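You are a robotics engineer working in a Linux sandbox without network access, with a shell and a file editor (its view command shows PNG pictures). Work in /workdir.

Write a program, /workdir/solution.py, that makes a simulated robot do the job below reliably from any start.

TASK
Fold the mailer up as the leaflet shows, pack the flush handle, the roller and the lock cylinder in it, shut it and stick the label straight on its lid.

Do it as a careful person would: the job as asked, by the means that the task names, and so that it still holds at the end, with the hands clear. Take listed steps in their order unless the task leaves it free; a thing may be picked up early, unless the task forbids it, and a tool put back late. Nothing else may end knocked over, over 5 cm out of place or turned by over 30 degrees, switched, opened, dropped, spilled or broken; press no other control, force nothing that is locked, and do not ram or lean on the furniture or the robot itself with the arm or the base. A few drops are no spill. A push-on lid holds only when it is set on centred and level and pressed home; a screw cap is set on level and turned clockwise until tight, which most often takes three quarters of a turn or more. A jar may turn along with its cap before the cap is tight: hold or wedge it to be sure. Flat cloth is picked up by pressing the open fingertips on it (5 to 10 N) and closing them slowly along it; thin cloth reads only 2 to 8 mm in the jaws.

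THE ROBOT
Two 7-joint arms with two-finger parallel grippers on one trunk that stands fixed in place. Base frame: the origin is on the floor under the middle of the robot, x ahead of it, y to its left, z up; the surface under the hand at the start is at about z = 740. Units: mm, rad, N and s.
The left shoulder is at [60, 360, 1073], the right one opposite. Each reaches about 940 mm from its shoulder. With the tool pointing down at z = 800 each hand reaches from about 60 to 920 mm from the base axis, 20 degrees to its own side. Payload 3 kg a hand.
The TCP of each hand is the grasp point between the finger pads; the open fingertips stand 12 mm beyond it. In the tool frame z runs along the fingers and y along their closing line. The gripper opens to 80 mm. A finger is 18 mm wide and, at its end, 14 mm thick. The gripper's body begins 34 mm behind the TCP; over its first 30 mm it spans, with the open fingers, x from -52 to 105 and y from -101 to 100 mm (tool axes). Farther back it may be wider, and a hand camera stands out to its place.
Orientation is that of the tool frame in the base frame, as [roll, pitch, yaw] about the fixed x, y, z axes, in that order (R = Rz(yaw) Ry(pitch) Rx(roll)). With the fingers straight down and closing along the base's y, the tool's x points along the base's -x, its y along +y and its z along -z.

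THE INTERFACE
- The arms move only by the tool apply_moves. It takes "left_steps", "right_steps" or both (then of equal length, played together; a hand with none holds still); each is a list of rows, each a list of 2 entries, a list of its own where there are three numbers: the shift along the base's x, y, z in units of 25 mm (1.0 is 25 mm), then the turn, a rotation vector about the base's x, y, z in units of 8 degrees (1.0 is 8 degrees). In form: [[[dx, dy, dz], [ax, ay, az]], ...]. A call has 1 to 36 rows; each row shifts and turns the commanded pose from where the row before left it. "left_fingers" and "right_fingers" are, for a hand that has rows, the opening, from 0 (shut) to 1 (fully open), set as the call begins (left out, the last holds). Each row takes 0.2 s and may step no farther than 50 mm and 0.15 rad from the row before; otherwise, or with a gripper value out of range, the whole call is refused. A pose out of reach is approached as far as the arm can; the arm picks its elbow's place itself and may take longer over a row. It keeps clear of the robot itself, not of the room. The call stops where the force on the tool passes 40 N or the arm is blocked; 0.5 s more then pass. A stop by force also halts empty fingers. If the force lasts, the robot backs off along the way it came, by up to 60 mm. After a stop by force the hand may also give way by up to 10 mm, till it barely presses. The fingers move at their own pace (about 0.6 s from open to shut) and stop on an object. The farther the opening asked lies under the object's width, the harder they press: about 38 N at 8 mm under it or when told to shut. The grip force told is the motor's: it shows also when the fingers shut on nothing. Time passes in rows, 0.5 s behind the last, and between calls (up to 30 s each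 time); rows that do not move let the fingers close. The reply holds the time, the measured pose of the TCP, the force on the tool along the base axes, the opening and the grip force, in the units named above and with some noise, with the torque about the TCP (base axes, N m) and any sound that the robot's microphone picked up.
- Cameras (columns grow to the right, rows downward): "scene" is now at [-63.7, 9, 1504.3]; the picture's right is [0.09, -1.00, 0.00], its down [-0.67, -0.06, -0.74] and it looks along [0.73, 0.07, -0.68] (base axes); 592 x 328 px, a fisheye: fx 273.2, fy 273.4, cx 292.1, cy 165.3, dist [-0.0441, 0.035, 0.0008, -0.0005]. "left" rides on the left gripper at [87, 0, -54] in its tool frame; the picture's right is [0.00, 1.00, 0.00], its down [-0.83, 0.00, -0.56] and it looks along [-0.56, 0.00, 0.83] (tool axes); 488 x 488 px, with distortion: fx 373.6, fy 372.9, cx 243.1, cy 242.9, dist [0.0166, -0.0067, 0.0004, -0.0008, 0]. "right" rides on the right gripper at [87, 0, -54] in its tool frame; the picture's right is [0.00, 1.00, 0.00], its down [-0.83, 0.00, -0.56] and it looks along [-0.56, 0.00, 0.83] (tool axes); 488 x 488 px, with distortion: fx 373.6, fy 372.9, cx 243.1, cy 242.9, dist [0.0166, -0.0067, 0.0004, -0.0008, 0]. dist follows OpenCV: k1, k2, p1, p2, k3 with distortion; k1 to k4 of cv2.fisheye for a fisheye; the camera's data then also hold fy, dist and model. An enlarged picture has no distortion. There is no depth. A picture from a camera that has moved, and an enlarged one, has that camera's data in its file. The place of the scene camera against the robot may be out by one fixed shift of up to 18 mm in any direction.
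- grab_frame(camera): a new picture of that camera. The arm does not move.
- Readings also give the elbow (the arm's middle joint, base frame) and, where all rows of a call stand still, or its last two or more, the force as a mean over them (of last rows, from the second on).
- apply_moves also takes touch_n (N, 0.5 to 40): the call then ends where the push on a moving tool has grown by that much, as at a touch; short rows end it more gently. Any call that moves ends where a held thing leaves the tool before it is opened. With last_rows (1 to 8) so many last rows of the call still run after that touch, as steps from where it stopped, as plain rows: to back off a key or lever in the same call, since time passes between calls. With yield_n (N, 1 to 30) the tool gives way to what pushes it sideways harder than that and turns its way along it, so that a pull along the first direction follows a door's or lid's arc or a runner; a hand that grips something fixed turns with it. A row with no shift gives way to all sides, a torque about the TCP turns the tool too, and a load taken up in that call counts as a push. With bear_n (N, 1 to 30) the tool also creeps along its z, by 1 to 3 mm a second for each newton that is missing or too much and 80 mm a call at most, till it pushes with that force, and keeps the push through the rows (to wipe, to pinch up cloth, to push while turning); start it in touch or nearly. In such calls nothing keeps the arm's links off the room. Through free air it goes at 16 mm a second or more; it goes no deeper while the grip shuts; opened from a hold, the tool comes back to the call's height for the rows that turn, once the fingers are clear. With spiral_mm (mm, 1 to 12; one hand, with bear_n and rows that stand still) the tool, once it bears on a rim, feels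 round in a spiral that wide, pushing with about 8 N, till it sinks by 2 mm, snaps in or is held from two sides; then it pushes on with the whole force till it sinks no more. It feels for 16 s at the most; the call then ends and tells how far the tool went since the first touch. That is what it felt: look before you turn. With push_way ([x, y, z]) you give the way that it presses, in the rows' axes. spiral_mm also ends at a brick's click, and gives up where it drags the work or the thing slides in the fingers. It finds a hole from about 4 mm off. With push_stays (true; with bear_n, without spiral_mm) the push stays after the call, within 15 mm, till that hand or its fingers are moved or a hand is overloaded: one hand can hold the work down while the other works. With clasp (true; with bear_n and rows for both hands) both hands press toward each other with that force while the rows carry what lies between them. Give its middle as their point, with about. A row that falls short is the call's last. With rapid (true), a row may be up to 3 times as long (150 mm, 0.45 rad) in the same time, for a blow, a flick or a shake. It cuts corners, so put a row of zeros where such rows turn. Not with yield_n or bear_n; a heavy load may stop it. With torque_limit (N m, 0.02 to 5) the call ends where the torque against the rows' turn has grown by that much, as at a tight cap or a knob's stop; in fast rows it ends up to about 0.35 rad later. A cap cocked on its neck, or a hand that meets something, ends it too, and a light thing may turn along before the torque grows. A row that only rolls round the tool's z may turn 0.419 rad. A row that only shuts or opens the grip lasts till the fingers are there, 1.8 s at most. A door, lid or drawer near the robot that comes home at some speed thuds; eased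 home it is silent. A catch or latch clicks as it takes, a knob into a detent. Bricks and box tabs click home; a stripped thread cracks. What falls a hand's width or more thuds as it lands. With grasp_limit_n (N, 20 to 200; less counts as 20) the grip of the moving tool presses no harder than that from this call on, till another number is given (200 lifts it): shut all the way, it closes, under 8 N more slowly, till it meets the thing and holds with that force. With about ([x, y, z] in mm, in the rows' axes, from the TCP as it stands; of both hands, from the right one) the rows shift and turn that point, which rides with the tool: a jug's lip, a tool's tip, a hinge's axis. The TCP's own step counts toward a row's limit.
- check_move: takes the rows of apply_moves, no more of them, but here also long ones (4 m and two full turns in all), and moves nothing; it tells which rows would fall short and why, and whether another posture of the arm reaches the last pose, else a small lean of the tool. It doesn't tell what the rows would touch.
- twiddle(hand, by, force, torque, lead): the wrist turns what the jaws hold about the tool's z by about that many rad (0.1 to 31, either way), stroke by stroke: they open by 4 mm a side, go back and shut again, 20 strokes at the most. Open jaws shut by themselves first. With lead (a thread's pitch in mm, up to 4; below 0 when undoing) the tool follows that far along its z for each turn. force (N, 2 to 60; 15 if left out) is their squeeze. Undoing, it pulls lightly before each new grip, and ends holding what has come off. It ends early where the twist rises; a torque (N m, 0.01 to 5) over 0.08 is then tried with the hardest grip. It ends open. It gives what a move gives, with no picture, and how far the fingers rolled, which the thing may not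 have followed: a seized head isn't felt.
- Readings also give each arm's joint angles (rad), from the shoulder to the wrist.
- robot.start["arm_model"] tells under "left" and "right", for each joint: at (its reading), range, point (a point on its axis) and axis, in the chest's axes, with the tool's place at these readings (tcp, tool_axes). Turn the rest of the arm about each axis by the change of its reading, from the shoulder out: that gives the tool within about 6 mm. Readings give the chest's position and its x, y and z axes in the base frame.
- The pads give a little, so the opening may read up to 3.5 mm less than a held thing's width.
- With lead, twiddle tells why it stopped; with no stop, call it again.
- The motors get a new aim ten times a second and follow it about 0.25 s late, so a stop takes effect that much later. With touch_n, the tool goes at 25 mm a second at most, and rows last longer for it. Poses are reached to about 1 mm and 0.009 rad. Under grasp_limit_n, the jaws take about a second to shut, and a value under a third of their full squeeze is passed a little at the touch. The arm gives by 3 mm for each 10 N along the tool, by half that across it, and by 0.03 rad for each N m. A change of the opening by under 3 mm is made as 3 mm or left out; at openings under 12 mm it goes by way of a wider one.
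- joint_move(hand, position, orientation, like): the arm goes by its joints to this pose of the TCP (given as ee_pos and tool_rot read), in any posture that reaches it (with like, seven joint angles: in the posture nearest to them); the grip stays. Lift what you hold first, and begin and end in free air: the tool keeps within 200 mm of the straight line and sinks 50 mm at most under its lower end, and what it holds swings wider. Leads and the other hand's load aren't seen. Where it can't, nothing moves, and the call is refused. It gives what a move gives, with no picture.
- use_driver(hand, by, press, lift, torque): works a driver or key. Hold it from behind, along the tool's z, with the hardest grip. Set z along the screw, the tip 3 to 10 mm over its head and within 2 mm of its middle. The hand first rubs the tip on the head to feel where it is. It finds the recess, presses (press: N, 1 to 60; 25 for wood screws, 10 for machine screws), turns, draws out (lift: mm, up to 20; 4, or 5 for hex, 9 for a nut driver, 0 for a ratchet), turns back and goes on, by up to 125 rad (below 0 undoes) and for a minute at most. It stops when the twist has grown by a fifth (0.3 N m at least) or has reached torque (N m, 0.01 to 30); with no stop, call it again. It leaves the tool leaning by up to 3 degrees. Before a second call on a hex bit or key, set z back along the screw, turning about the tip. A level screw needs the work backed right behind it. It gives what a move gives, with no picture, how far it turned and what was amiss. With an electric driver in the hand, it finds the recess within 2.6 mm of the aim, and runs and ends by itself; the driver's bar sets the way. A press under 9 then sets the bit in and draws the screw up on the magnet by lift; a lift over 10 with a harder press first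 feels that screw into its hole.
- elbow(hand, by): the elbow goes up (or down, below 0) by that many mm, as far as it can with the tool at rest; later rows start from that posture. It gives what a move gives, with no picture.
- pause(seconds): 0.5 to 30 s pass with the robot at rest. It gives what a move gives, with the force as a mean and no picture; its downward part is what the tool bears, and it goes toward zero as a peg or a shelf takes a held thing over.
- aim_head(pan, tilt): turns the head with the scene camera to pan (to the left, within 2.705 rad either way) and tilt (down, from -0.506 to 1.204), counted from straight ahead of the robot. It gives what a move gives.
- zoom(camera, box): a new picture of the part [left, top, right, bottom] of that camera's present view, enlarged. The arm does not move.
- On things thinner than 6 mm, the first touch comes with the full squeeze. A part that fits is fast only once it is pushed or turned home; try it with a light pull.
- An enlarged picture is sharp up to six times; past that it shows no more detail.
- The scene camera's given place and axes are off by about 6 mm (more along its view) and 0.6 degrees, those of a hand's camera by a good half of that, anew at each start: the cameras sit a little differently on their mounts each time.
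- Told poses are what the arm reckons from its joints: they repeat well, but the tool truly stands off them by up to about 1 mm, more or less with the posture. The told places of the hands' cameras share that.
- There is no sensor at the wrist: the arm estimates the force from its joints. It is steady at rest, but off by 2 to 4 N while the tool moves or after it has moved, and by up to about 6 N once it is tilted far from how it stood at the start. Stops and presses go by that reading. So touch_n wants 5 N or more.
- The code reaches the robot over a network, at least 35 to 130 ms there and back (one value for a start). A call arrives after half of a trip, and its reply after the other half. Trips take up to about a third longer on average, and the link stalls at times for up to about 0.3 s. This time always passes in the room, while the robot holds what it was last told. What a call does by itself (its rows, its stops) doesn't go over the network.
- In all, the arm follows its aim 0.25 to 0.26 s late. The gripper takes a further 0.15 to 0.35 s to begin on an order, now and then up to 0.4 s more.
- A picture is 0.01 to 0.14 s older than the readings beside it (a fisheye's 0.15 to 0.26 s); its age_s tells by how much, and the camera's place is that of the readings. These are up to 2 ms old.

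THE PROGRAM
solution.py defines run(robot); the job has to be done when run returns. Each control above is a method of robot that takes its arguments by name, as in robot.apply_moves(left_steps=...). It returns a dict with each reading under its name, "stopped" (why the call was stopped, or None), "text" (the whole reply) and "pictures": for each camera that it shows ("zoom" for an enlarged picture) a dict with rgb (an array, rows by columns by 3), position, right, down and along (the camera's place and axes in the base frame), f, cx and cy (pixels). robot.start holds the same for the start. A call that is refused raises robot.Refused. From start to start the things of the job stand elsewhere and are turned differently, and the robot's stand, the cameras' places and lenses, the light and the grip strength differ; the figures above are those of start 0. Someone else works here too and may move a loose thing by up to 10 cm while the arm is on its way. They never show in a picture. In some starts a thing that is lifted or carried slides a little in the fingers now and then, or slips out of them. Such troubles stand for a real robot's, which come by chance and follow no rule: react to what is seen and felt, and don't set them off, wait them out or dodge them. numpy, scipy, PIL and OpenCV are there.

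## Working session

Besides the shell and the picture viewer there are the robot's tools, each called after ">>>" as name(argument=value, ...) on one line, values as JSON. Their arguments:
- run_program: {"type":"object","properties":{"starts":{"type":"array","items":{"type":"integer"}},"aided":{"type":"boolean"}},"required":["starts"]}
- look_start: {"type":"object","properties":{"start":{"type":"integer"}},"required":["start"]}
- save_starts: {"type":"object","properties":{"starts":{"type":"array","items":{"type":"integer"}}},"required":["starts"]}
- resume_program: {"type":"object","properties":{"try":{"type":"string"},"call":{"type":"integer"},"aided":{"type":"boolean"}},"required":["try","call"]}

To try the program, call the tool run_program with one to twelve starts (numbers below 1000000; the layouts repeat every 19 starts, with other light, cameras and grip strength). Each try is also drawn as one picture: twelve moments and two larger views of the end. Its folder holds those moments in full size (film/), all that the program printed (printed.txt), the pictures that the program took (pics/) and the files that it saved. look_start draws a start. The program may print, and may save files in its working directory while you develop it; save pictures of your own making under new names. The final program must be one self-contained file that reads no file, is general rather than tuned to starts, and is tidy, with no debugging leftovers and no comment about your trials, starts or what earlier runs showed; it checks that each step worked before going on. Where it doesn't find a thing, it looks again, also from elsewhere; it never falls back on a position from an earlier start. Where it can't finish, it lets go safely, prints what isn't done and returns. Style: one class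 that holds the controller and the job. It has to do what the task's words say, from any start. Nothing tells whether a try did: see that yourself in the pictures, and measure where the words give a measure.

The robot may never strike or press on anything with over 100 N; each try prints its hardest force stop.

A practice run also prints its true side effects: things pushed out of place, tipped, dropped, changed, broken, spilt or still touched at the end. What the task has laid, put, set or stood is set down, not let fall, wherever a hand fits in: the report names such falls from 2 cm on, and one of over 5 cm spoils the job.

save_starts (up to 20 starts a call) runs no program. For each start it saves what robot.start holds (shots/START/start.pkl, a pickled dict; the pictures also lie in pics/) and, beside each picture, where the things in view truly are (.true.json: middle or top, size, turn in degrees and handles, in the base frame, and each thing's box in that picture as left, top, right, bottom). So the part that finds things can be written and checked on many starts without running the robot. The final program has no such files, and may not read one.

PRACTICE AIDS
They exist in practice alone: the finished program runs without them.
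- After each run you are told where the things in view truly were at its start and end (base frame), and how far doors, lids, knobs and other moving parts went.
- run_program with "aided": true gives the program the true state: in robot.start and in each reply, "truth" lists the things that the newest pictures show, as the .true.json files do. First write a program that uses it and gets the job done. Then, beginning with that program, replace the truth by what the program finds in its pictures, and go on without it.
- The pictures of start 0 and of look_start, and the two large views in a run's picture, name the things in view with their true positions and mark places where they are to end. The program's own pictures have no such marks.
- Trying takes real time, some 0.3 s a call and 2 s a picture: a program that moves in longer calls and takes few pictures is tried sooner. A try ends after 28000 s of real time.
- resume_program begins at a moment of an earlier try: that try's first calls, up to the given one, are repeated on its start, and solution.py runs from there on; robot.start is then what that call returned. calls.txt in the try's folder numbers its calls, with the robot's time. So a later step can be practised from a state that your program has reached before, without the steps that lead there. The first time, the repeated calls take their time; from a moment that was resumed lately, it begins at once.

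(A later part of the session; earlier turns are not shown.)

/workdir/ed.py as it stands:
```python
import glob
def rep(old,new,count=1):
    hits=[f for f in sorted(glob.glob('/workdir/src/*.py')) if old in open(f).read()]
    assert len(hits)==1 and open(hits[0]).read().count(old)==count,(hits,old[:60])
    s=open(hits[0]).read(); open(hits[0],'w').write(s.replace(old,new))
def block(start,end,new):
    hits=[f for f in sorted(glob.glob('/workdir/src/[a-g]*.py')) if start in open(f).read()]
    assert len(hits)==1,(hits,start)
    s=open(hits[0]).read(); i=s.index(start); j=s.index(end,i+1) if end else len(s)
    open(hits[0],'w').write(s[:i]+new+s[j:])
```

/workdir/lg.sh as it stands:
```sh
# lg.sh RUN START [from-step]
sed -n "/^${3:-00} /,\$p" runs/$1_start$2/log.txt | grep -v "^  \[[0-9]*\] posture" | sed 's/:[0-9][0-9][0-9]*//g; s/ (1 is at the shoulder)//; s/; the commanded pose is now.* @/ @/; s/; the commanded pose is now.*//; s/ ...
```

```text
Trouble in sticking the label on: stopped in row 5 (right hand): the force on the tool passed its limit at 57 
Trouble in sticking the label on: the label is not on the lid
Trouble in sticking the label on: the label is not on the lid
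Trouble in sticking the label on: the label is not in sight
Trouble in sticking the label on: the label is not in sight
Trouble in sticking the label on: stopped in row 3 (right hand): the force on the tool passed its limit at 40 
Not done: sticking the label on, pressing the label down

start 1478: the program ran to its end; ended at 1037 s after 515 calls; force stops 0; side effects: none; picture: runs/098_start1478/film.png
truly, at the start (base frame, mm): mailer middle [536.0, -101.0, 741.0], turned -111.0 degrees; flush handle middle [775.0, 125.0, 748.0], turned -120.0 degrees; mailer inside top [540.0, -102.0, 743.0], turned -111.0 degrees; roller middle [463.0, 246.0, 748.0], turned -132.0 degrees; lock cylinder middle [570.0, 289.0, 747.0], turned -53.0 degrees; label middle [575.0, -399.0, 815.0], turned -109.0 degrees; mailer right lid wing middle [654.0, -272.0, 741.0], turned to 0.0 degrees (shut 90.0, open 0.0); mailer right back ear middle [569.0, -252.0, 741.0], turned to 0.0 degrees (shut 90.0, open 0.0); label feeder middle [611.0, -412.0, 777.0], turned -109.0 degrees; mailer lid middle [696.0, -161.0, 741.0], turned to -0.0 degrees (shut 90.0, open 0.0); mailer back wall middle [617.0, -131.0, 741.0], turned to -0.0 degrees (shut 90.0, open 0.0); mailer left inner wall middle [608.0, 89.0, 741.0], turned to 0.0 degrees (shut 90.0, open 0.0); mailer right outer wall middle [487.0, -230.0, 741.0], turned to -0.0 degrees (shut 90.0, open 0.0); mailer right wall top middle [476.0, -261.0, 741.0], turned to 0.0 degrees (shut 90.0, open 0.0); mailer left wall top middle [596.0, 59.0, 741.0], turned to 0.0 degrees (shut 90.0, open 0.0); mailer tuck flap middle [771.0, -190.0, 741.0], turned to -0.0 degrees (shut 90.0, open 0.0)
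truly, at the end (base frame, mm): mailer middle [447.0, -30.0, 741.0], turned -94.0 degrees; label middle [442.0, -50.0, 800.0], turned -94.0 degrees; label feeder middle [611.0, -412.0, 777.0], turned -109.0 degrees; folded blue work t-shirt middle [608.0, 580.0, 769.0], turned -89.0 degrees; louvre slat middle [491.0, -645.0, 764.0], turned -90.0 degrees; louvre slat middle [461.0, -645.0, 764.0], turned -90.0 degrees; louvre slat middle [521.0, -645.0, 764.0], turned -90.0 degrees; louvre slat middle [431.0, -645.0, 764.0], turned -90.0 degrees; louvre slat middle [551.0, -645.0, 764.0], turned -90.0 degrees; folded blue work t-shirt middle [603.0, 582.0, 749.0], turned -91.0 degrees; louvre slat middle [581.0, -645.0, 764.0], turned -90.0 degrees; louvre slat middle [611.0, -645.0, 764.0], turned -90.0 degrees; mailer right wall top middle [440.0, -135.0, 801.0], turned to 85.0 degrees (shut 90.0, open 0.0); mailer right outer wall middle [440.0, -138.0, 771.0], turned to 89.5 degrees (shut 90.0, open 0.0); white keeper strip middle [671.0, -640.0, 746.0], turned -1.0 degrees; mailer right inner wall middle [440.0, -131.0, 772.0], turned to 94.3 degrees (shut 90.0, open 0.0)
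truly, parts that move: mailer right lid wing turns from 90 (shut) to 0 (open) degrees: 0 at the start, 0 to 150.9 on the way, 89.8 at the end; mailer right back ear turns from 90 (shut) to 0 (open) degrees: 0 at the start, 0 to 146.8 on the way, 89.5 at the end; mailer lid turns from 90 (shut) to 0 (open) degrees: -0 at the start, -89.5 to 91.5 on the way, 91.5 at the end; mailer back wall turns from 90 (shut) to 0 (open) degrees: -0 at the start, -0.2 to 91.3 on the way, 90.9 at the end; mailer left inner wall turns from 90 (shut) to 0 (open) degrees: 0 at the start, 0 to 154.2 on the way, 91.6 at the end; mailer right outer wall turns from 90 (shut) to 0 (open) degrees: -0 at the start, -4.9 to 90.5 on the way, 89.5 at the end; mailer right wall top turns from 90 (shut) to 0 (open) degrees: 0 at the start, 0 to 87.2 on the way, 85 at the end; mailer left wall top turns from 90 (shut) to 0 (open) degrees: 0 at the start, 0 to 89.8 on the way, 87.7 at the end

start 1547: the program ran to its end; ended at 1143 s after 554 calls; force stops 0; side effects: none; picture: runs/098_start1547/film.png
truly, at the start (base frame, mm): mailer middle [393.0, -132.0, 741.0], turned -101.0 degrees; flush handle middle [630.0, 128.0, 748.0], turned -118.0 degrees; mailer inside top [397.0, -133.0, 743.0], turned -101.0 degrees; roller middle [360.0, 135.0, 748.0], turned 61.0 degrees; lock cylinder middle [544.0, 58.0, 747.0], turned -77.0 degrees; label middle [609.0, -498.0, 815.0], turned -80.0 degrees; mailer left lid wing middle [585.0, -50.0, 741.0], turned to 0.0 degrees (shut 90.0, open 0.0); mailer left inner wall middle [434.0, 67.0, 741.0], turned to 0.0 degrees (shut 90.0, open 0.0); mailer left back ear middle [502.0, -22.0, 741.0], turned to 0.0 degrees (shut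 90.0, open 0.0); mailer right back ear middle [451.0, -276.0, 741.0], turned to 0.0 degrees (shut 90.0, open 0.0); mailer right lid wing middle [538.0, -282.0, 741.0], turned to 0.0 degrees (shut 90.0, open 0.0); mailer left wall top middle [427.0, 35.0, 741.0], turned to 0.0 degrees (shut 90.0, open 0.0); mailer right inner wall middle [353.0, -331.0, 741.0], turned to 0.0 degrees (shut 90.0, open 0.0); mailer right wall top middle [360.0, -300.0, 741.0], turned to 0.0 degrees (shut 90.0, open 0.0); mailer right outer wall middle [366.0, -267.0, 741.0], turned to 0.0 degrees (shut 90.0, open 0.0); mailer left outer wall middle [421.0, 3.0, 741.0], turned to 0.0 degrees (shut 90.0, open 0.0)
truly, at the end (base frame, mm): mailer middle [449.0, -32.0, 741.0], turned -96.0 degrees; label middle [440.0, -48.0, 800.0], turned -96.0 degrees; folded blue work t-shirt middle [508.0, 480.0, 769.0], turned -89.0 degrees; folded blue work t-shirt middle [503.0, 482.0, 749.0], turned -91.0 degrees; label feeder middle [646.0, -491.0, 777.0], turned -80.0 degrees; mailer right wall top middle [438.0, -136.0, 801.0], turned to 84.3 degrees (shut 90.0, open 0.0); mailer right outer wall middle [438.0, -140.0, 771.0], turned to 89.6 degrees (shut 90.0, open 0.0); mailer right inner wall middle [439.0, -133.0, 772.0], turned to 94.9 degrees (shut 90.0, open 0.0); mailer right lid wing middle [440.0, -128.0, 776.0], turned to 89.2 degrees (shut 90.0, open 0.0); mailer right front ear middle [407.0, -133.0, 770.0], turned to 89.5 degrees (shut 90.0, open 0.0); mailer left wall top middle [460.0, 73.0, 801.0], turned to 87.4 degrees (shut 90.0, open 0.0); louvre slat middle [481.0, -745.0, 764.0], turned -90.0 degrees; louvre slat middle [451.0, -745.0, 764.0], turned -90.0 degrees;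 louvre slat middle [511.0, -745.0, 764.0], turned -90.0 degrees; louvre slat middle [421.0, -745.0, 764.0], turned -90.0 degrees; mailer left outer wall middle [460.0, 76.0, 771.0], turned to 89.5 degrees (shut 90.0, open 0.0)
truly, parts that move: mailer left lid wing turns from 90 (shut) to 0 (open) degrees: 0 at the start, -6.8 to 152.6 on the way, 90.6 at the end; mailer left inner wall turns from 90 (shut) to 0 (open) degrees: 0 at the start, 0 to 154.3 on the way, 91.9 at the end; mailer left back ear turns from 90 (shut) to 0 (open) degrees: 0 at the start, 0 to 145.4 on the way, 89.5 at the end; mailer right back ear turns from 90 (shut) to 0 (open) degrees: 0 at the start, 0 to 146.2 on the way, 89.5 at the end; mailer right lid wing turns from 90 (shut) to 0 (open) degrees: 0 at the start, 0 to 150.3 on the way, 89.2 at the end; mailer left wall top turns from 90 (shut) to 0 (open) degrees: 0 at the start, 0 to 89.4 on the way, 87.4 at the end; mailer right inner wall turns from 90 (shut) to 0 (open) degrees: 0 at the start, 0 to 154.3 on the way, 94.9 at the end; mailer right wall top turns from 90 (shut) to 0 (open) degrees: 0 at the start, 0 to 86.8 on the way, 84.3 at the end

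start 1819: the program ran to its end; ended at 1161 s after 557 calls; force stops 1, the hardest at 40 N; side effects: none; picture: runs/098_start1819/film.png
truly, at the start (base frame, mm): mailer middle [374.0, -122.0, 741.0], turned -94.0 degrees; flush handle middle [553.0, 147.0, 748.0], turned -97.0 degrees; mailer inside top [378.0, -122.0, 743.0], turned -94.0 degrees; roller middle [328.0, 180.0, 748.0], turned 45.0 degrees; lock cylinder middle [436.0, 212.0, 747.0], turned -56.0 degrees; label middle [406.0, -482.0, 815.0], turned -69.0 degrees; mailer right lid wing middle [536.0, -253.0, 741.0], turned to 0.0 degrees (shut 90.0, open 0.0); mailer right back ear middle [449.0, -258.0, 741.0], turned to 0.0 degrees (shut 90.0, open 0.0); mailer lid middle [544.0, -135.0, 741.0], turned to -0.0 degrees (shut 90.0, open 0.0); mailer tuck flap middle [625.0, -141.0, 741.0], turned to -0.0 degrees (shut 90.0, open 0.0); mailer back wall middle [460.0, -129.0, 741.0], turned to -0.0 degrees (shut 90.0, open 0.0); mailer left inner wall middle [390.0, 81.0, 741.0], turned to 0.0 degrees (shut 90.0, open 0.0); mailer left back ear middle [469.0, 1.0, 741.0], turned to 0.0 degrees (shut 90.0, open 0.0); mailer left lid wing middle [554.0, -17.0, 741.0], turned to 0.0 degrees (shut 90.0, open 0.0); mailer left wall top middle [388.0, 49.0, 741.0], turned to 0.0 degrees (shut 90.0, open 0.0); mailer right outer wall middle [364.0, -259.0, 741.0], turned to 0.0 degrees (shut 90.0, open 0.0)
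truly, at the end (base frame, mm): mailer middle [412.0, -27.0, 741.0], turned -97.0 degrees; label middle [404.0, -50.0, 800.0], turned -98.0 degrees; label feeder middle [441.0, -468.0, 777.0], turned -69.0 degrees; folded blue work t-shirt middle [458.0, 480.0, 769.0], turned -89.0 degrees; folded blue work t-shirt middle [453.0, 482.0, 749.0], turned -91.0 degrees; mailer right wall top middle [400.0, -132.0, 801.0], turned to 82.2 degrees (shut 90.0, open 0.0); mailer right outer wall middle [400.0, -135.0, 771.0], turned to 89.6 degrees (shut 90.0, open 0.0); mailer left wall top middle [424.0, 77.0, 801.0], turned to 89.1 degrees (shut 90.0, open 0.0); mailer right inner wall middle [400.0, -128.0, 772.0], turned to 97.1 degrees (shut 90.0, open 0.0); mailer right lid wing middle [401.0, -124.0, 776.0], turned to 89.5 degrees (shut 90.0, open 0.0); louvre slat middle [461.0, -745.0, 764.0], turned -90.0 degrees; mailer right front ear middle [368.0, -128.0, 770.0], turned to 89.5 degrees (shut 90.0, open 0.0); louvre slat middle [431.0, -745.0, 764.0], turned -90.0 degrees; mailer left outer wall middle [425.0, 81.0, 771.0], turned to 89.5 degrees (shut 90.0, open 0.0); white keeper strip middle [521.0, -740.0, 746.0], turned -1.0 degrees; louvre slat middle [401.0, -745.0, 764.0], turned -90.0 degrees
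truly, parts that move: mailer right lid wing turns from 90 (shut) to 0 (open) degrees: 0 at the start, 0 to 150.7 on the way, 89.5 at the end; mailer right back ear turns from 90 (shut) to 0 (open) degrees: 0 at the start, -0.2 to 146 on the way, 89.5 at the end; mailer lid turns from 90 (shut) to 0 (open) degrees: -0 at the start, -89.1 to 91.4 on the way, 91.4 at the end; mailer tuck flap turns from 90 (shut) to 0 (open) degrees: -0 at the start, -0.4 to 113.5 on the way, 88.1 at the end; mailer back wall turns from 90 (shut) to 0 (open) degrees: -0 at the start, -0.1 to 91.3 on the way, 91 at the end; mailer left inner wall turns from 90 (shut) to 0 (open) degrees: 0 at the start, 0 to 154.2 on the way, 90.1 at the end; mailer left back ear turns from 90 (shut) to 0 (open) degrees: 0 at the start, 0 to 146.9 on the way, 89.5 at the end; mailer left lid wing turns from 90 (shut) to 0 (open) degrees: 0 at the start, -7.3 to 152.5 on the way, 90.4 at the end

start 1974: the program ran to its end; ended at 1216 s after 620 calls; force stops 0; side effects: sp label is still touched; picture: runs/098_start1974/film.png
truly, at the start (base frame, mm): mailer middle [392.0, -113.0, 741.0], turned -82.0 degrees; flush handle middle [463.0, 198.0, 748.0], turned 80.0 degrees; mailer inside top [396.0, -113.0, 743.0], turned -82.0 degrees; roller middle [356.0, 238.0, 748.0], turned 171.0 degrees; lock cylinder middle [331.0, 166.0, 747.0], turned -86.0 degrees; label middle [480.0, -429.0, 815.0], turned -72.0 degrees; mailer right lid wing middle [578.0, -207.0, 741.0], turned to 0.0 degrees (shut 90.0, open 0.0); mailer right back ear middle [494.0, -230.0, 741.0], turned to 0.0 degrees (shut 90.0, open 0.0); label feeder middle [517.0, -417.0, 777.0], turned -72.0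 degrees; mailer right wall top middle [416.0, -283.0, 741.0], turned to 0.0 degrees (shut 90.0, open 0.0); mailer right outer wall middle [411.0, -250.0, 741.0], turned to 0.0 degrees (shut 90.0, open 0.0); mailer right inner wall middle [420.0, -314.0, 741.0], turned to 0.0 degrees (shut 90.0, open 0.0); mailer lid middle [560.0, -89.0, 741.0], turned to -0.0 degrees (shut 90.0, open 0.0); mailer back wall middle [477.0, -101.0, 741.0], turned to -0.0 degrees (shut 90.0, open 0.0); mailer left lid wing middle [544.0, 28.0, 741.0], turned to 0.0 degrees (shut 90.0, open 0.0); mailer tuck flap middle [640.0, -78.0, 741.0], turned to -0.0 degrees (shut 90.0, open 0.0)
truly, at the end (base frame, mm): label middle [493.0, -457.0, 943.0], turned -69.0 degrees; label feeder middle [517.0, -417.0, 777.0], turned -72.0 degrees; folded blue work t-shirt middle [458.0, 530.0, 769.0], turned -89.0 degrees; folded blue work t-shirt middle [453.0, 532.0, 749.0], turned -91.0 degrees; louvre slat middle [461.0, -695.0, 764.0], turned -90.0 degrees; louvre slat middle [431.0, -695.0, 764.0], turned -90.0 degrees; louvre slat middle [401.0, -695.0, 764.0], turned -90.0 degrees; white keeper strip middle [521.0, -690.0, 746.0], turned -1.0 degrees; mailer right wall top middle [396.0, -131.0, 801.0], turned to 85.3 degrees (shut 90.0, open 0.0); louvre slat middle [371.0, -695.0, 764.0], turned -90.0 degrees; white keeper strip middle [573.0, -690.0, 746.0], turned 1.0 degrees; mailer right outer wall middle [396.0, -135.0, 771.0], turned to 89.5 degrees (shut 90.0, open 0.0); louvre slat middle [341.0, -695.0, 764.0], turned -90.0 degrees; mailer left wall top middle [418.0, 78.0, 801.0], turned to 87.5 degrees (shut 90.0, open 0.0); mailer right inner wall middle [396.0, -128.0, 772.0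], turned to 94.0 degrees (shut 90.0, open 0.0); mailer right lid wing middle [398.0, -123.0, 777.0], turned to 90.1 degrees (shut 90.0, open 0.0)
truly, parts that move: mailer right lid wing turns from 90 (shut) to 0 (open) degrees: 0 at the start, -0.1 to 151.6 on the way, 90.1 at the end; mailer right back ear turns from 90 (shut) to 0 (open) degrees: 0 at the start, 0 to 148.3 on the way, 89.5 at the end; mailer right wall top turns from 90 (shut) to 0 (open) degrees: 0 at the start, 0 to 87.7 on the way, 85.3 at the end; mailer right outer wall turns from 90 (shut) to 0 (open) degrees: 0 at the start, -6 to 90.5 on the way, 89.5 at the end; mailer right inner wall turns from 90 (shut) to 0 (open) degrees: 0 at the start, 0 to 154.3 on the way, 94 at the end; mailer lid turns from 90 (shut) to 0 (open) degrees: -0 at the start, -90.1 to 91.5 on the way, 91.4 at the end; mailer back wall turns from 90 (shut) to 0 (open) degrees: -0 at the start, -0.1 to 91.3 on the way, 90.9 at the end; mailer left lid wing turns from 90 (shut) to 0 (open) degrees: 0 at the start, -7.1 to 151.4 on the way, 90 at the end
Trouble in sticking the label on: the label is not on the lid
Trouble in sticking the label on: the label is not in sight
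Trouble in sticking the label on: the label is not in sight
Trouble in sticking the label on: the label is not in sight
Trouble in sticking the label on: the label is not in sight
Trouble in sticking the label on: the label is not in sight
Not done: sticking the label on, pressing the label down

start 2112: the program ran to its end; ended at 1343 s after 672 calls; force stops 0; side effects: none; picture: runs/098_start2112/film.png
truly, at the start (base frame, mm): mailer middle [476.0, -72.0, 741.0], turned 133.0 degrees; flush handle middle [442.0, 304.0, 748.0], turned -145.0 degrees; mailer inside top [473.0, -75.0, 743.0], turned 133.0 degrees; roller middle [335.0, 265.0, 748.0], turned 96.0 degrees; lock cylinder middle [551.0, 308.0, 747.0], turned -66.0 degrees; label middle [354.0, -407.0, 815.0], turned -86.0 degrees; mailer left back ear middle [502.0, -225.0, 741.0], turned to 0.0 degrees (shut 90.0, open 0.0); mailer left outer wall middle [570.0, -173.0, 741.0], turned to -0.0 degrees (shut 90.0, open 0.0); mailer left wall top middle [592.0, -198.0, 741.0], turned to 0.0 degrees (shut 90.0, open 0.0); mailer back wall middle [413.0, -131.0, 741.0], turned to -0.0 degrees (shut 90.0, open 0.0); mailer left inner wall middle [614.0, -221.0, 741.0], turned to 0.0 degrees (shut 90.0, open 0.0); mailer left lid wing middle [431.0, -275.0, 741.0], turned to 0.0 degrees (shut 90.0, open 0.0); mailer left front ear middle [626.0, -110.0, 741.0], turned to -0.0 degrees (shut 90.0, open 0.0); mailer lid middle [351.0, -188.0, 741.0], turned to -0.0 degrees (shut 90.0, open 0.0); mailer front wall middle [539.0, -14.0, 741.0], turned to 0.0 degrees (shut 90.0, open 0.0); mailer right back ear middle [326.0, -34.0, 741.0], turned to 0.0 degrees (shut 90.0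, open 0.0)
truly, at the end (base frame, mm): label middle [490.0, -446.0, 941.0], turned 0.0 degrees; label feeder middle [392.0, -404.0, 777.0], turned -86.0 degrees; folded blue work t-shirt middle [508.0, 580.0, 769.0], turned -89.0 degrees; folded blue work t-shirt middle [503.0, 582.0, 749.0], turned -91.0 degrees; louvre slat middle [481.0, -645.0, 764.0], turned -90.0 degrees; louvre slat middle [451.0, -645.0, 764.0], turned -90.0 degrees; louvre slat middle [511.0, -645.0, 764.0], turned -90.0 degrees; louvre slat middle [421.0, -645.0, 764.0], turned -90.0 degrees; louvre slat middle [391.0, -645.0, 764.0], turned -90.0 degrees; white keeper strip middle [571.0, -640.0, 746.0], turned -1.0 degrees; louvre slat middle [361.0, -645.0, 764.0], turned -90.0 degrees; louvre slat middle [331.0, -645.0, 764.0], turned -90.0 degrees; white keeper strip middle [623.0, -640.0, 746.0], turned 1.0 degrees; mailer right wall top middle [456.0, -129.0, 801.0], turned to 85.2 degrees (shut 90.0, open 0.0); mailer right outer wall middle [456.0, -133.0, 771.0], turned to 89.5 degrees (shut 90.0, open 0.0); mailer right inner wall middle [457.0, -125.0, 772.0], turned to 94.1 degrees (shut 90.0, open 0.0)
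truly, parts that move: mailer left back ear turns from 90 (shut) to 0 (open) degrees: 0 at the start, 0 to 141.5 on the way, 89.5 at the end; mailer left outer wall turns from 90 (shut) to 0 (open) degrees: -0 at the start, -1.1 to 90.5 on the way, 89.5 at the end; mailer left wall top turns from 90 (shut) to 0 (open) degrees: 0 at the start, -1.4 to 89.7 on the way, 87.6 at the end; mailer back wall turns from 90 (shut) to 0 (open) degrees: -0 at the start, -0 to 91.3 on the way, 90.8 at the end; mailer left inner wall turns from 90 (shut) to 0 (open) degrees: 0 at the start, 0 to 154.3 on the way, 91.7 at the end; mailer left lid wing turns from 90 (shut) to 0 (open) degrees: 0 at the start, -7.3 to 150.9 on the way, 89.5 at the end; mailer left front ear turns from 90 (shut) to 0 (open) degrees: -0 at the start, -96.9 to 137.5 on the way, 89.5 at the end; mailer lid turns from 90 (shut) to 0 (open) degrees: -0 at the start, -88.9 to 91.5 on the way, 91 at the end
Trouble in creasing the right inner wall: not folded far enough: right inner
Trouble in creasing the left inner wall: not folded far enough: left inner
Trouble in sticking the label on: the label is not on the lid
Trouble in sticking the label on: the label is not in sight
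Trouble in sticking the label on: the label is not in sight
Trouble in sticking the label on: the label is not in sight
Trouble in sticking the label on: the label is not in sight
Trouble in sticking the label on: the label is not in sight
Not done: sticking the label on, pressing the label down

start 2289: the program ran to its end; ended at 1247 s after 608 calls; force stops 0; side effects: none; picture: runs/098_start2289/film.png
truly, at the start (base frame, mm): mailer middle [395.0, -151.0, 741.0], turned -77.0 degrees; flush handle middle [588.0, 89.0, 748.0], turned 38.0 degrees; mailer inside top [399.0, -150.0, 743.0], turned -77.0 degrees; roller middle [361.0, 120.0, 748.0], turned 20.0 degrees; lock cylinder middle [462.0, 160.0, 747.0], turned -110.0 degrees; label middle [399.0, -534.0, 815.0], turned -117.0 degrees; mailer left lid wing middle [535.0, 3.0, 741.0], turned to 0.0 degrees (shut 90.0, open 0.0); mailer left back ear middle [448.0, -5.0, 741.0], turned to 0.0 degrees (shut 90.0, open 0.0); mailer right outer wall middle [426.0, -285.0, 741.0], turned to -0.0 degrees (shut 90.0, open 0.0); mailer right wall top middle [433.0, -317.0, 741.0], turned to 0.0 degrees (shut 90.0, open 0.0); mailer right inner wall middle [440.0, -349.0, 741.0], turned to 0.0 degrees (shut 90.0, open 0.0); mailer right back ear middle [506.0, -258.0, 741.0], turned to 0.0 degrees (shut 90.0, open 0.0); mailer right front ear middle [341.0, -296.0, 741.0], turned to -0.0 degrees (shut 90.0, open 0.0); mailer left inner wall middle [349.0, 47.0, 741.0], turned to 0.0 degrees (shut 90.0, open 0.0); mailer left wall top middle [357.0, 16.0, 741.0], turned to 0.0 degrees (shut 90.0, open 0.0); mailer left outer wall middle [364.0, -16.0, 741.0], turned to -0.0 degrees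 (shut 90.0, open 0.0)
truly, at the end (base frame, mm): mailer middle [419.0, -50.0, 741.0], turned -99.0 degrees; label middle [410.0, -77.0, 800.0], turned -99.0 degrees; folded blue work t-shirt middle [458.0, 430.0, 769.0], turned -89.0 degrees; label feeder middle [433.0, -551.0, 777.0], turned -117.0 degrees; folded blue work t-shirt middle [453.0, 432.0, 749.0], turned -91.0 degrees; mailer right wall top middle [402.0, -154.0, 801.0], turned to 85.3 degrees (shut 90.0, open 0.0); mailer right outer wall middle [401.0, -157.0, 771.0], turned to 89.5 degrees (shut 90.0, open 0.0); mailer right inner wall middle [403.0, -150.0, 772.0], turned to 94.0 degrees (shut 90.0, open 0.0); mailer right lid wing middle [404.0, -146.0, 776.0], turned to 89.0 degrees (shut 90.0, open 0.0); mailer right front ear middle [371.0, -149.0, 770.0], turned to 89.5 degrees (shut 90.0, open 0.0); mailer left wall top middle [435.0, 54.0, 801.0], turned to 86.9 degrees (shut 90.0, open 0.0); mailer left outer wall middle [436.0, 57.0, 771.0], turned to 89.5 degrees (shut 90.0, open 0.0); mailer left front ear middle [404.0, 59.0, 770.0], turned to 89.5 degrees (shut 90.0, open 0.0); louvre slat middle [461.0, -795.0, 764.0], turned -90.0 degrees; mailer left inner wall middle [435.0, 50.0, 772.0], turned to 92.4 degrees (shut 90.0, open 0.0); louvre slat middle [431.0, -795.0, 764.0], turned -90.0 degrees
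truly, parts that move: mailer left lid wing turns from 90 (shut) to 0 (open) degrees: 0 at the start, -7.9 to 151.2 on the way, 89.7 at the end; mailer left back ear turns from 90 (shut) to 0 (open) degrees: 0 at the start, 0 to 144.6 on the way, 89.5 at the end; mailer right outer wall turns from 90 (shut) to 0 (open) degrees: -0 at the start, -2.4 to 90.5 on the way, 89.5 at the end; mailer right wall top turns from 90 (shut) to 0 (open) degrees: 0 at the start, -0.2 to 87.7 on the way, 85.3 at the end; mailer right inner wall turns from 90 (shut) to 0 (open) degrees: 0 at the start, -0.5 to 154.3 on the way, 94 at the end; mailer right back ear turns from 90 (shut) to 0 (open) degrees: 0 at the start, 0 to 146.3 on the way, 89.5 at the end; mailer right front ear turns from 90 (shut) to 0 (open) degrees: -0 at the start, -9.4 to 137.5 on the way, 89.5 at the end; mailer left inner wall turns from 90 (shut) to 0 (open) degrees: 0 at the start, 0 to 154.2 on the way, 92.4 at the end
Trouble in creasing the right inner wall: not folded far enough: right inner
Trouble in creasing the left inner wall: not folded far enough: left inner
```

```bash
cd /workdir && cp -r src src_v5; for s in 632 1229 1974 2112; do echo "=== $s"; W=260 sh lg.sh 098 $s 21 | head -24; done
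```

```text
=== 632
21 sticking the label on @546 t=1083 cpu=30
  [547] label 60.5 None (array([421.5,  46.2,  75. ]), -61.0, 0, 'rel 31') 
  [548] label 75.0 [ 474.7 -418.3  299.4] ([473.0, -422.0, 815.0], -61.0, 0, 'rel 31') mine 31.0
  [553] STOP stopped in row 5 (right hand): the force on the tool passed its limit at 52 N (the reading @ peel_label < put_label_on
        r p[442.  22. 101.] e[-16.5  11.  -20.4] F[ 2. -2.  3.] o55.6 q[-2.2  1.4  1.2  2.7 -1.2  0.6 -2.1]
  [553] raised at peel_label < put_label_on
Trouble in sticking the label on: stopped in row 5 (right hand): the force on the tool passed its limit at 52 N (the readings are from after the stop)
  [556] look 0.73 moved[ 1.6  0.4 -0.4] err[-0.7 -0.1  0.5]  
  [557] label 60.5 None (array([421.9,  44.7,  75. ]), -61.0, 0, 'rel 31') 
  [558] label 75.0 [ 474.2 -418.7  299.5] ([473.0, -422.0, 815.0], -61.0, 0, 'rel 31') mine 31.0
  [569] look 0.73 moved[ 0.7  0.1 -0.5] err[-0.7 -0.   0.5]  
  hold (20, 1)
  [580] label 60.5 None (array([413.7,  54.7,  75. ]), -59.0, 0, 'rel 33') 
  [580] raised at put_label_on
Trouble in sticking the label on: the label is not on the lid
  [582] look 0.74 moved[ 0.7  0.  -0.5] err[-0.6  0.1  0.5]  
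  [583] label 60.5 None (array([413.8,  54.7,  75. ]), -59.0, 0, 'rel 33') 
  [584] label 75.0 [ 484.7 -410.6  301.4] ([483.0, -414.0, 815.0], -59.0, 0, 'rel 33') mine 32.9
  [596] look 0.75 moved[ 0.6 -0.1 -0.5] err[-0.6 -0.   0.5]  
  hold (20, 1)
  [607] label 60.5 None (array([397.4,  28.1, 200. ]), -180.0, 84, 'rel -88') 
  [607] raised at put_label_on
Trouble in sticking the label on: the label is not on the lid
  [609] look 0.72 moved[-0.4  0.  -0.5] err[ 0.1 -0.1  0.2]  
=== 1229
21 sticking the label on @487 t=994 cpu=22
  [488] label 60.5 None (array([390.2, -36.7,  75. ]), -93.0, 0, 'rel -2') 
  [489] label 75.0 [ 408.5 -414.3  266.5] ([405.0, -416.0, 815.0], -93.0, 0, 'rel -2') mine -2.7
  [494] STOP stopped in row 5 (right hand): the force on the tool passed its limit at 57 N (the reading @ peel_label < put_label_on
        r p[405. -69. 101.] e[-12.8  11.2 -13. ] F[ 1.  0. -2.] o56.0 q[ 1.7 -0.1 -2.4  2.9  1.4  0.9 -0.6]
  [494] raised at peel_label < put_label_on
Trouble in sticking the label on: stopped in row 5 (right hand): the force on the tool passed its limit at 57 N (the readings are from after the stop)
  [497] look 0.80 moved[-1.   0.4 -0.2] err[ 1.1 -0.1  0.2]  
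  [498] label 60.5 None (array([390.4, -37. ,  75. ]), -93.0, 0, 'rel -2') 
  [499] label 75.0 [ 408.5 -414.3  266.9] ([405.0, -416.0, 815.0], -93.0, 0, 'rel -2') mine -2.3
  [510] look 0.81 moved[-1.1  0.1 -0.2] err[1.2 0.7 0.2]  
  hold (45, -1)
  [521] label 60.5 None (array([390.4, -47.7,  74. ]), -97.0, 1, 'rel -6') 
  [521] raised at put_label_on
Trouble in sticking the label on: the label is not on the lid
  [523] look 0.79 moved[-1.2 -0.7 -0.2] err[ 1.1 -0.   0.2]  
  [524] label 60.5 None (array([389.7, -47.9,  74. ]), -97.0, 1, 'rel -6') 
  [525] label 75.0 [ 396.9 -413.1  262.2] ([394.0, -415.0, 814.0], -97.0, 1, 'rel -6') mine -7.0
  [526] suit right 0.66 True [ 348. -439.  854.] suit < peel_label < put_label_on
  [527] suit right 0.66 True [ 348. -439.  854.] peel_label < put_label_on
  [536] look 0.83 moved[-1.1  0.  -0.2] err[1.2 0.3 0.2]  
  hold (45, -1)
  [547] label 60.5 None (array([403.5,  58.4, 207. ]), 0.0, 84, 'rel 91') 
  [547] raised at put_label_on
=== 1974
21 sticking the label on @506 t=1064 cpu=25
  [507] label 60.5 None (array([389.5, 116.6,  75. ]), -72.0, 0, 'rel 24') 
  [508] label 75.0 [ 480.5 -426.   287.4] ([480.0, -429.0, 815.0], -72.0, 0, 'rel 24') mine 23.6
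  [520] look 0.74 moved[-0.1  2.2  0.2] err[ 0.2 -0.3 -0.2]  
  hold (25, -1)
  [522] REFUSED joint_move it found no way there; nothing moved
  [524] REFUSED joint_move it found no way there; nothing moved
  [526] REFUSED joint_move it found no way there; nothing moved
  [528] REFUSED joint_move it found no way there; nothing moved
  [529] suit right -2.92 True [412. -48. 919.] lay_label < lay_label
  [537] label 60.5 None (array([404.1, 139.1, 203. ]), -41.0, 89, 'rel 55') 
  [537] raised at put_label_on
Trouble in sticking the label on: the label is not on the lid
  [539] look 0.72 moved[0.8 0.3 0.2] err[-0.   0.5  0.1]  
  [540] label 60.5 None (array([404.7, 134.5, 202. ]), -42.0, 90, 'rel 54') 
  [541] label 75.0 None ([499.0, -443.0, 942.0], -42.0, 90, 'rel 54') 
  [544] label 75.0 None ([424.0, -322.0, 1026.0], -10.0, 83, 'rel 86') 
  [549] label 75.0 None ([646.0, -322.0, 1026.0], -10.0, 84, 'rel 86') 
  [553] label 75.0 None ([472.0, 7.0, 1028.0], -12.0, 71, 'rel 84') 
  [554] raised at seek < seek_label < peel_label < put_label_on
Trouble in sticking the label on: the label is not in sight
  [556] look 0.69 moved[ 0.  -0.5 -0.1] err[-0.1  0.4  0. ]  
  [557] label 60.5 None (array([403.4, 135.9, 203. ]), -35.0, 90, 'rel 61') 
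  [558] label 75.0 None ([499.0, -443.0, 943.0], -38.0, 90, 'rel 58') 
=== 2112
21 sticking the label on @564 t=1190 cpu=28
  [565] label 60.5 None (array([394.1, -60.4,  75. ]), -86.0, 0, 'rel 12') 
  [566] label 75.0 [ 353.3 -404.1  273.8] ([354.0, -407.0, 815.0], -86.0, 0, 'rel 12') mine 11.9
  [568] suit right 0.67 True [ 318. -439.  853.] suit < peel_label < put_label_on
  [569] suit right 0.67 True [ 318. -439.  853.] peel_label < put_label_on
  [578] look 0.82 moved[-0.2  1.3  0.1] err[ 0.4 -1.4 -0. ]  Rtop=85(+4)
  hold (45, -1)
  [589] label 60.5 None (array([393.3,  94.6, 209. ]), 0.0, 85, 'rel 98') 
  [589] raised at put_label_on
Trouble in sticking the label on: the label is not on the lid
  [591] look 0.82 moved[0.6 0.4 0. ] err[ 0.6 -1.1  0. ]  
  [592] label 60.5 None (array([398.1,  90.5, 207. ]), 0.0, 90, 'rel 98') 
  [593] label 75.0 None ([505.0, -433.0, 947.0], 0.0, 90, 'rel 98') 
  [596] label 75.0 None ([417.0, -320.0, 1027.0], -3.0, 80, 'rel 95') 
  [601] label 75.0 None ([640.0, -323.0, 1027.0], 0.0, 83, 'rel 98') 
  [605] label 75.0 None ([458.0, 7.0, 1030.0], -2.0, 71, 'rel 96') 
  [606] raised at seek < seek_label < peel_label < put_label_on
Trouble in sticking the label on: the label is not in sight
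  [608] look 0.81 moved[-0.6  1.1 -0. ] err[ 0.8 -1.   0. ]  
  [609] label 60.5 None (array([402.2,  76.8, 201. ]), 0.0, 90, 'rel 98') 
  [610] label 75.0 None ([491.0, -435.0, 941.0], 0.0, 90, 'rel 98') 
  [613] label 75.0 None ([407.0, -317.0, 1029.0], 0.0, 77, 'rel 98') 
  [617] label 75.0 None ([639.0, -322.0, 1027.0], 0.0, 84, 'rel 98') 
  [621] label 75.0 None ([459.0, 7.0, 1028.0], -5.0, 72, 'rel 93') 
```

```bash
cd /workdir && for s in 1112 401 632; do echo "=== $s"; W=260 sh lg.sh 098 $s 01 | sed '/^02 /,$d' | head -22; done
```

```text
=== 1112
01 making room @20 t=28 cpu=2
  [21] label 75.0 [ 656.6 -438.3  263.8] ([656.0, -441.0, 815.0], -95.0, 0, 'rel -9') mine -9.8
  edge 328.0 start [ 532.7 -123.   -86.4] stage [462. -50. -90.] work [462. -20. -90.] 6
  [25] aside lock cylinder [463.5 173.5 132.8] [688. 205.  90.] 0
  [28] locate lock cylinder [470.  185.2 133.7] changed 13 err [3.  4.2] -0
  [39] aside roller [377.5 146.1 122.8] [568. 250.   0.] 0
  [46] locate roller [376.8 143.8 122.7] changed 1 err [ 1.8 -7.2] -0
  [55] locate roller [571.2 250.5  -1.3] changed 3 err [ 7.2 -3.5] -0
  [57] look 0.95 moved[-1.7 -1.   0.4] err[ 1.6  1.  -0.4]  
  cages 6 [(5, {'left': ((-1, -1), 0), 'right': ((1, 1), 0)}), (5, {'left': ((-1, 1), 0), 'right': ((1, -1), 0)})]
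  [65] STOP stopped in row 3 (right hand): the force on the tool passed its limit at 40 N (the reading @ slide_blank < make_room
        l p[-176.  -73.   25.] e[  0.4  -1.1 -47.5] F[-0.  2.  2.] o0.0 q[-0.4  0.9  1.   2.3 -1.2  0.7  1.5] | r p[176.  72.  25.] e[  0.   -0.8 -46.9] F[-0. -0. -0.] o4.2 q[ 0.1  0.6  0.   2.1 -0.   0.4  0.1]
  [65] raised at slide_blank < make_room
Trouble in making room: stopped in row 3 (right hand): the force on the tool passed its limit at 40 N (the readings are from after the stop)
  [70] look 0.94 moved[-1.6 -1.   0.4] err[ 1.6  0.9 -0.4]  
  [71] label 75.0 [ 656.6 -438.3  263.9] ([656.0, -441.0, 815.0], -95.0, 0, 'rel -9') mine -9.7
  edge 328.0 start [ 532.6 -123.1  -86.4] stage [462. -50. -90.] work [462. -20. -90.] 6
  [76] look 0.95 moved[-1.6 -0.9  0.4] err[ 1.8  0.9 -0.4]  
  cages 6 [(5, {'left': ((-1, -1), 0), 'right': ((1, 1), 0)}), (5, {'left': ((-1, 1), 0), 'right': ((1, -1), 0)})]
  [84] STOP stopped in row 3 (right hand): the force on the tool passed its limit at 40 N (the reading @ slide_blank < make_room
        l p[-176.  -73.   25.] e[ -0.1   0.  -46.4] F[-1.  0.  0.] o0.0 q[-0.4  0.9  1.   2.3 -1.2  0.7  1.5] | r p[175.  73.  26.] e[ -0.3  -0.3 -45.5] F[-2. -1. -1.] o0.0 q[ 0.1  0.6  0.   2.1 -0.   0.4  0.1]
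  [84] raised at slide_blank < make_room
=== 401
01 making room @20 t=28 cpu=2
  [21] label 75.0 [ 640.2 -452.5  271. ] ([644.0, -455.0, 815.0], -88.0, 0, 'rel -8') mine -8.3
  edge 328.0 start [ 441.7 -180.4  -80.7] stage [462. -60. -90.] work [462. -20. -90.] 7
  [25] aside flush handle [580.   86.6  92.4] [708. 175. 120.] 0
  [39] aside roller [398.3 203.9 149.7] [768. 205. 120.] 0
  [55] aside lock cylinder [513.2 223.1 110.9] [368. 205.  60.] 0
  [68] ease left 0.43 [-1.4  0.7  1.6  2.8 -1.2  0.8  0.7] let_go < set_aside < clear_way < make_room
  [71] look 0.86 moved[ 0.3 -1.6  0.7] err[-0.7  1.2 -0.7]  
  cages 7 [(6, {'left': ((-1, -1), 0), 'right': ((1, 1), 0)}), (6, {'left': ((-1, 1), 0), 'right': ((1, -1), 0)})]
  [83] STOP stopped in row 8 (right hand): the force on the tool passed its limit at 40 N (the reading @ slide_blank < make_room
        l p[-216.  -43.   13.] e[-44.2  25.2   0.2] F[0. 0. 1.] o0.0 q[-0.2  0.8  0.9  2.4 -1.3  0.6  1.8] | r p[137.  73.  13.] e[-35.2   4.   -0.5] F[-0. -0. -1.] o0.0 q[ 0.2  0.5 -0.   2.4  0.1  0.2 -0. ]
  [83] raised at slide_blank < make_room
Trouble in making room: stopped in row 8 (right hand): the force on the tool passed its limit at 40 N (the readings are from after the stop)
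  [90] look 0.95 moved[ 9.7 41.8 -3.3] err[ 0.1  1.3 -0.7]  
  [92] label 75.0 [ 640.2 -452.8  270.7] ([644.0, -455.0, 815.0], -88.0, 0, 'rel -4') mine -4.6
  edge 328.0 start [ 451.1 -137.7  -84.7] stage [ 451.1 -137.7  -84.7] work [462. -20. -90.] 1
  [97] look 0.96 moved[-0.1 -1.3  0.7] err[-0.4  1.1 -0.7]  
  [98] look 0.96 moved[ 0.4 -1.1  0.7] err[-0.4  1.1 -0.7]  
=== 632
01 making room @20 t=27 cpu=2
  [21] label 75.0 [ 474.5 -418.6  299.8] ([473.0, -422.0, 815.0], -61.0, 0, 'rel 48') mine 48.9
  edge 228.0 start [ 345.6  -51.2 -109.1] stage [ 452.    0. -100.] work [452.   0. -90.] 8
  [25] aside flush handle [592.5 179.  177.2] [628. 270.   0.] 0
  [39] aside roller [425.6 232.1 153.9] [728. 330. 150.] 0
  [57] look 0.85 moved[-0.6 -0.8  0.1] err[ 0.7  0.8 -0.2]  
  cages 8 [(7, {'left': ((-1, -1), 180), 'right': ((1, 1), 90)}), (6, {'left': ((-1, -1), 180), 'right': ((1, 1), 90)})]
  [59] suit left 0.53 True [335. 139. 812.] suit < <genexpr> < slide_blank < make_room
  [60] suit right 0.42 True [ 363. -238.  812.] suit < <genexpr> < slide_blank < make_room
  [62] suit left 0.53 True [335. 139. 812.] slide_blank
  [63] suit right 0.42 True [ 363. -238.  812.] slide_blank
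  [64] ease right 0.42 [ 0.4  0.   0.   2.9 -0.   0.2 -0.8] travel < slide_blank < make_room
  [69] STOP stopped in row 4 (right hand): the force on the tool passed its limit at 40 N (the reading @ slide_blank < make_room
        l p[-178.  -64.   14.] e[-6.3  4.   1.1] F[-1. -0.  1.] o0.0 q[ 0.7  0.3 -0.   2.8  0.   0.  -2.8] | r p[159.  81.  15.] e[-8.   7.6  1.4] F[1. 1. 2.] o5.0 q[ 0.4  0.3  0.   2.8 -0.  -0.  -0.8]
  [69] raised at slide_blank < make_room
Trouble in making room: stopped in row 4 (right hand): the force on the tool passed its limit at 40 N (the readings are from after the stop)
  [74] look 0.86 moved[ 6.3  5.2 -0.8] err[0.4 1.1 0.5]  
  [75] label 75.0 [ 474.6 -418.5  300. ] ([473.0, -422.0, 815.0], -61.0, 0, 'rel 49') mine 49.5
  edge 228.0 start [ 352.4  -44.9 -109.5] stage [ 452.   -0. -100.] work [452.   0. -90.] 10
  [80] look 0.89 moved[-0.4 -1.1 -0.5] err[0.  0.8 0.5]  
  cages 10 [(9, {'left': ((-1, -1), 180), 'right': ((1, 1), 90)}), (6, {'left': ((-1, -1), 180), 'right': ((1, 1), 90)})]
  [81] suit left 0.53 True [342. 145. 812.] suit < <genexpr> < slide_blank < make_room
```

```bash
cd /workdir && cat t.py | head -60; ls runs/098_start1112/pics | head -30; cat e1.py
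```

```text
from off import *
def calls(p):
    f=open(p,'rb')
    try:
        while True: yield pickle.load(f)
    except EOFError: return
if __name__=='__main__':
  for k in (0,1,4,5):
    st=pickle.load(open(f'shots/{k}/start.pkl','rb')); o=new(st); o.arms=st['arm_model']; o.chest=vec(*st['chest position'])
    prev=st
    print('start',k)
    for n,name,a,r,w in calls(f'runs/089_start{k}/calls.pkl'):
        if name=='apply_moves':
            for h in HANDS:
                steps=a[h+'_steps']
                if np.abs(np.array(steps)).sum()<0.1: continue
                o.reading=prev; p,R=o.measured(h); poses=[]
                for d,t in steps: p=p+25*np.array(d); R=Rotation.from_rotvec(8*np.array(t),degrees=True)*R; poses.append((p,R))
                q,e=o.follow(h,vec(*prev[h+'_joint angles']),poses); qt=vec(*r[h+'_joint angles'])
                if np.abs(q-qt).max()>0.12: print(n,h[0],np.round(prev[h+'_joint angles'],1),'->',qt.round(1),'pred',q.round(1),'e %.2f'%e,'dt %.1f/%.1f'%(r['time']-prev['time'],len(steps)*.2+.6))
        prev=r
def seen(run):
    files=[f for f in sorted(glob.glob(f'runs/{run}/pics/*.png')) if '/000_' not in f]
    S=list(calls(f'runs/{run}/seen.pkl'))
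    for s,f in zip(S[::-1],files[::-1]): s['file']=f
    return S
def restore(s,run=None,ck=None):
    o=new(s['reading'])
    if ck: o.__dict__.update(pickle.load(open(f'runs/{run}/ck_{ck}.pkl','rb')))
    o.state={'tilt':0.,**s['state']}; o.items=dict(s['items']); o.locked=s['locked']; o.label=s['label']; o.table_tint=s['tint']; o.table_light=s['light']
    v=dict(s['view']); v['rgb']=cv2.imread(s['file'])[:,:,::-1].copy(); o.work_on_mailer()
    return o,o.prepare(v,v['camera'])
000_left.json
000_left.png
000_right.json
000_right.png
000_scene.json
000_scene.png
003_scene.json
003_scene.png
006_left.json
006_left.png
010_left.json
010_left.png
015_right.json
015_right.png
019_right.json
019_right.png
021_zoom.json
021_zoom.png
022_zoom.json
022_zoom.png
023_zoom.json
023_zoom.png
024_zoom.json
024_zoom.png
025_scene.json
025_scene.png
026_zoom.json
026_zoom.png
027_zoom.json
027_zoom.png
from t import *
run=sys.argv[1]
S=seen(run)[:6]
views=[]
for s in S:
    o,v=restore(s); views.append(v); print(s['file'],s['where'],{k:round(s['state'][k],1) for k in ('x','y','yaw')}, s['truth'].get('mailer',{}).get('centre'),s['truth'].get('mailer',{}).get('yaw'))
print(o.table_tint,o.table_light)
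o.backdrop=None
mounts = {(hand, i): 3.5 if i < 3 else 0.35 for hand in HANDS for i in range(6)}
head = {('scene', i): 20 if i < 3 else 0.8 for i in range(6)}
place = {'x': 10, 'y': 10, 'yaw': 4}
views=views[1:]
self=o
true = dict(self.state)
self.search_mailer(views[-1], [true['yaw']])
shift = vec(true['x'] - self.state['x'], true['y'] - self.state['y'], 0) @ views[-1]['axes']
self.state = {**true, **{('scene', i): shift[i] for i in range(3)}}
print(self.fit(views[-1:], head, (14, 8, 4)))
print(self.fit(views, {**place, **mounts, **head}, (3, 2, 2)))
print([self.fit([view], {'x': 0.1}, (3,)) for view in views])
print({k:round(v,1) for k,v in o.state.items() if v})
ims=[]
for v in views:
    im=overlay(o,v); c=np.nan_to_num(o.cardness(v),nan=.5); c=cv2.cvtColor(np.uint8(c*255),cv2.COLOR_GRAY2BGR)
    ims.append(np.vstack([cv2.resize(im,(400,400)),cv2.resize(c,(400,400))]))
cv2.imwrite('v.png',np.hstack(ims))
base=dict(o.state)
for v in views[:4]:
    o.state={**base,**dict.fromkeys(mounts,0.)}
    h=v['camera']
    r=o.fit([v],{k:x for k,x in mounts.items() if k[0]==h},(14,8,4,2))
    print(h,r,[round(o.state[h,i],1) for i in range(6)],v.get('age_s'),v['position'])
o.state={**base,**dict.fromkeys(mounts,0.)}
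print(o.fit(views[:4],{**place,**mounts},(14,8,4,2)),[round(o.state[k],1) for k in mounts],[o.fit([view], {'x': 0.1}, (3,)) for view in views])
o.state={**base,**dict.fromkeys(mounts,0.)}
print(o.fit(views[:4],{**place,**mounts},(20,14,14,8,8,4,2)),[round(o.state[k],1) for k in mounts],[o.fit([view], {'x': 0.1}, (3,)) for view in views])
for n,name,k,r,w in calls(f'runs/{run}/calls.pkl'):
    if n<16: print(n,name,len(k.get('left_steps',[])),r['time'],r['left_ee_pos'],r['left_tool_rot'],r['left_joint angles'],r['left_force'])
```

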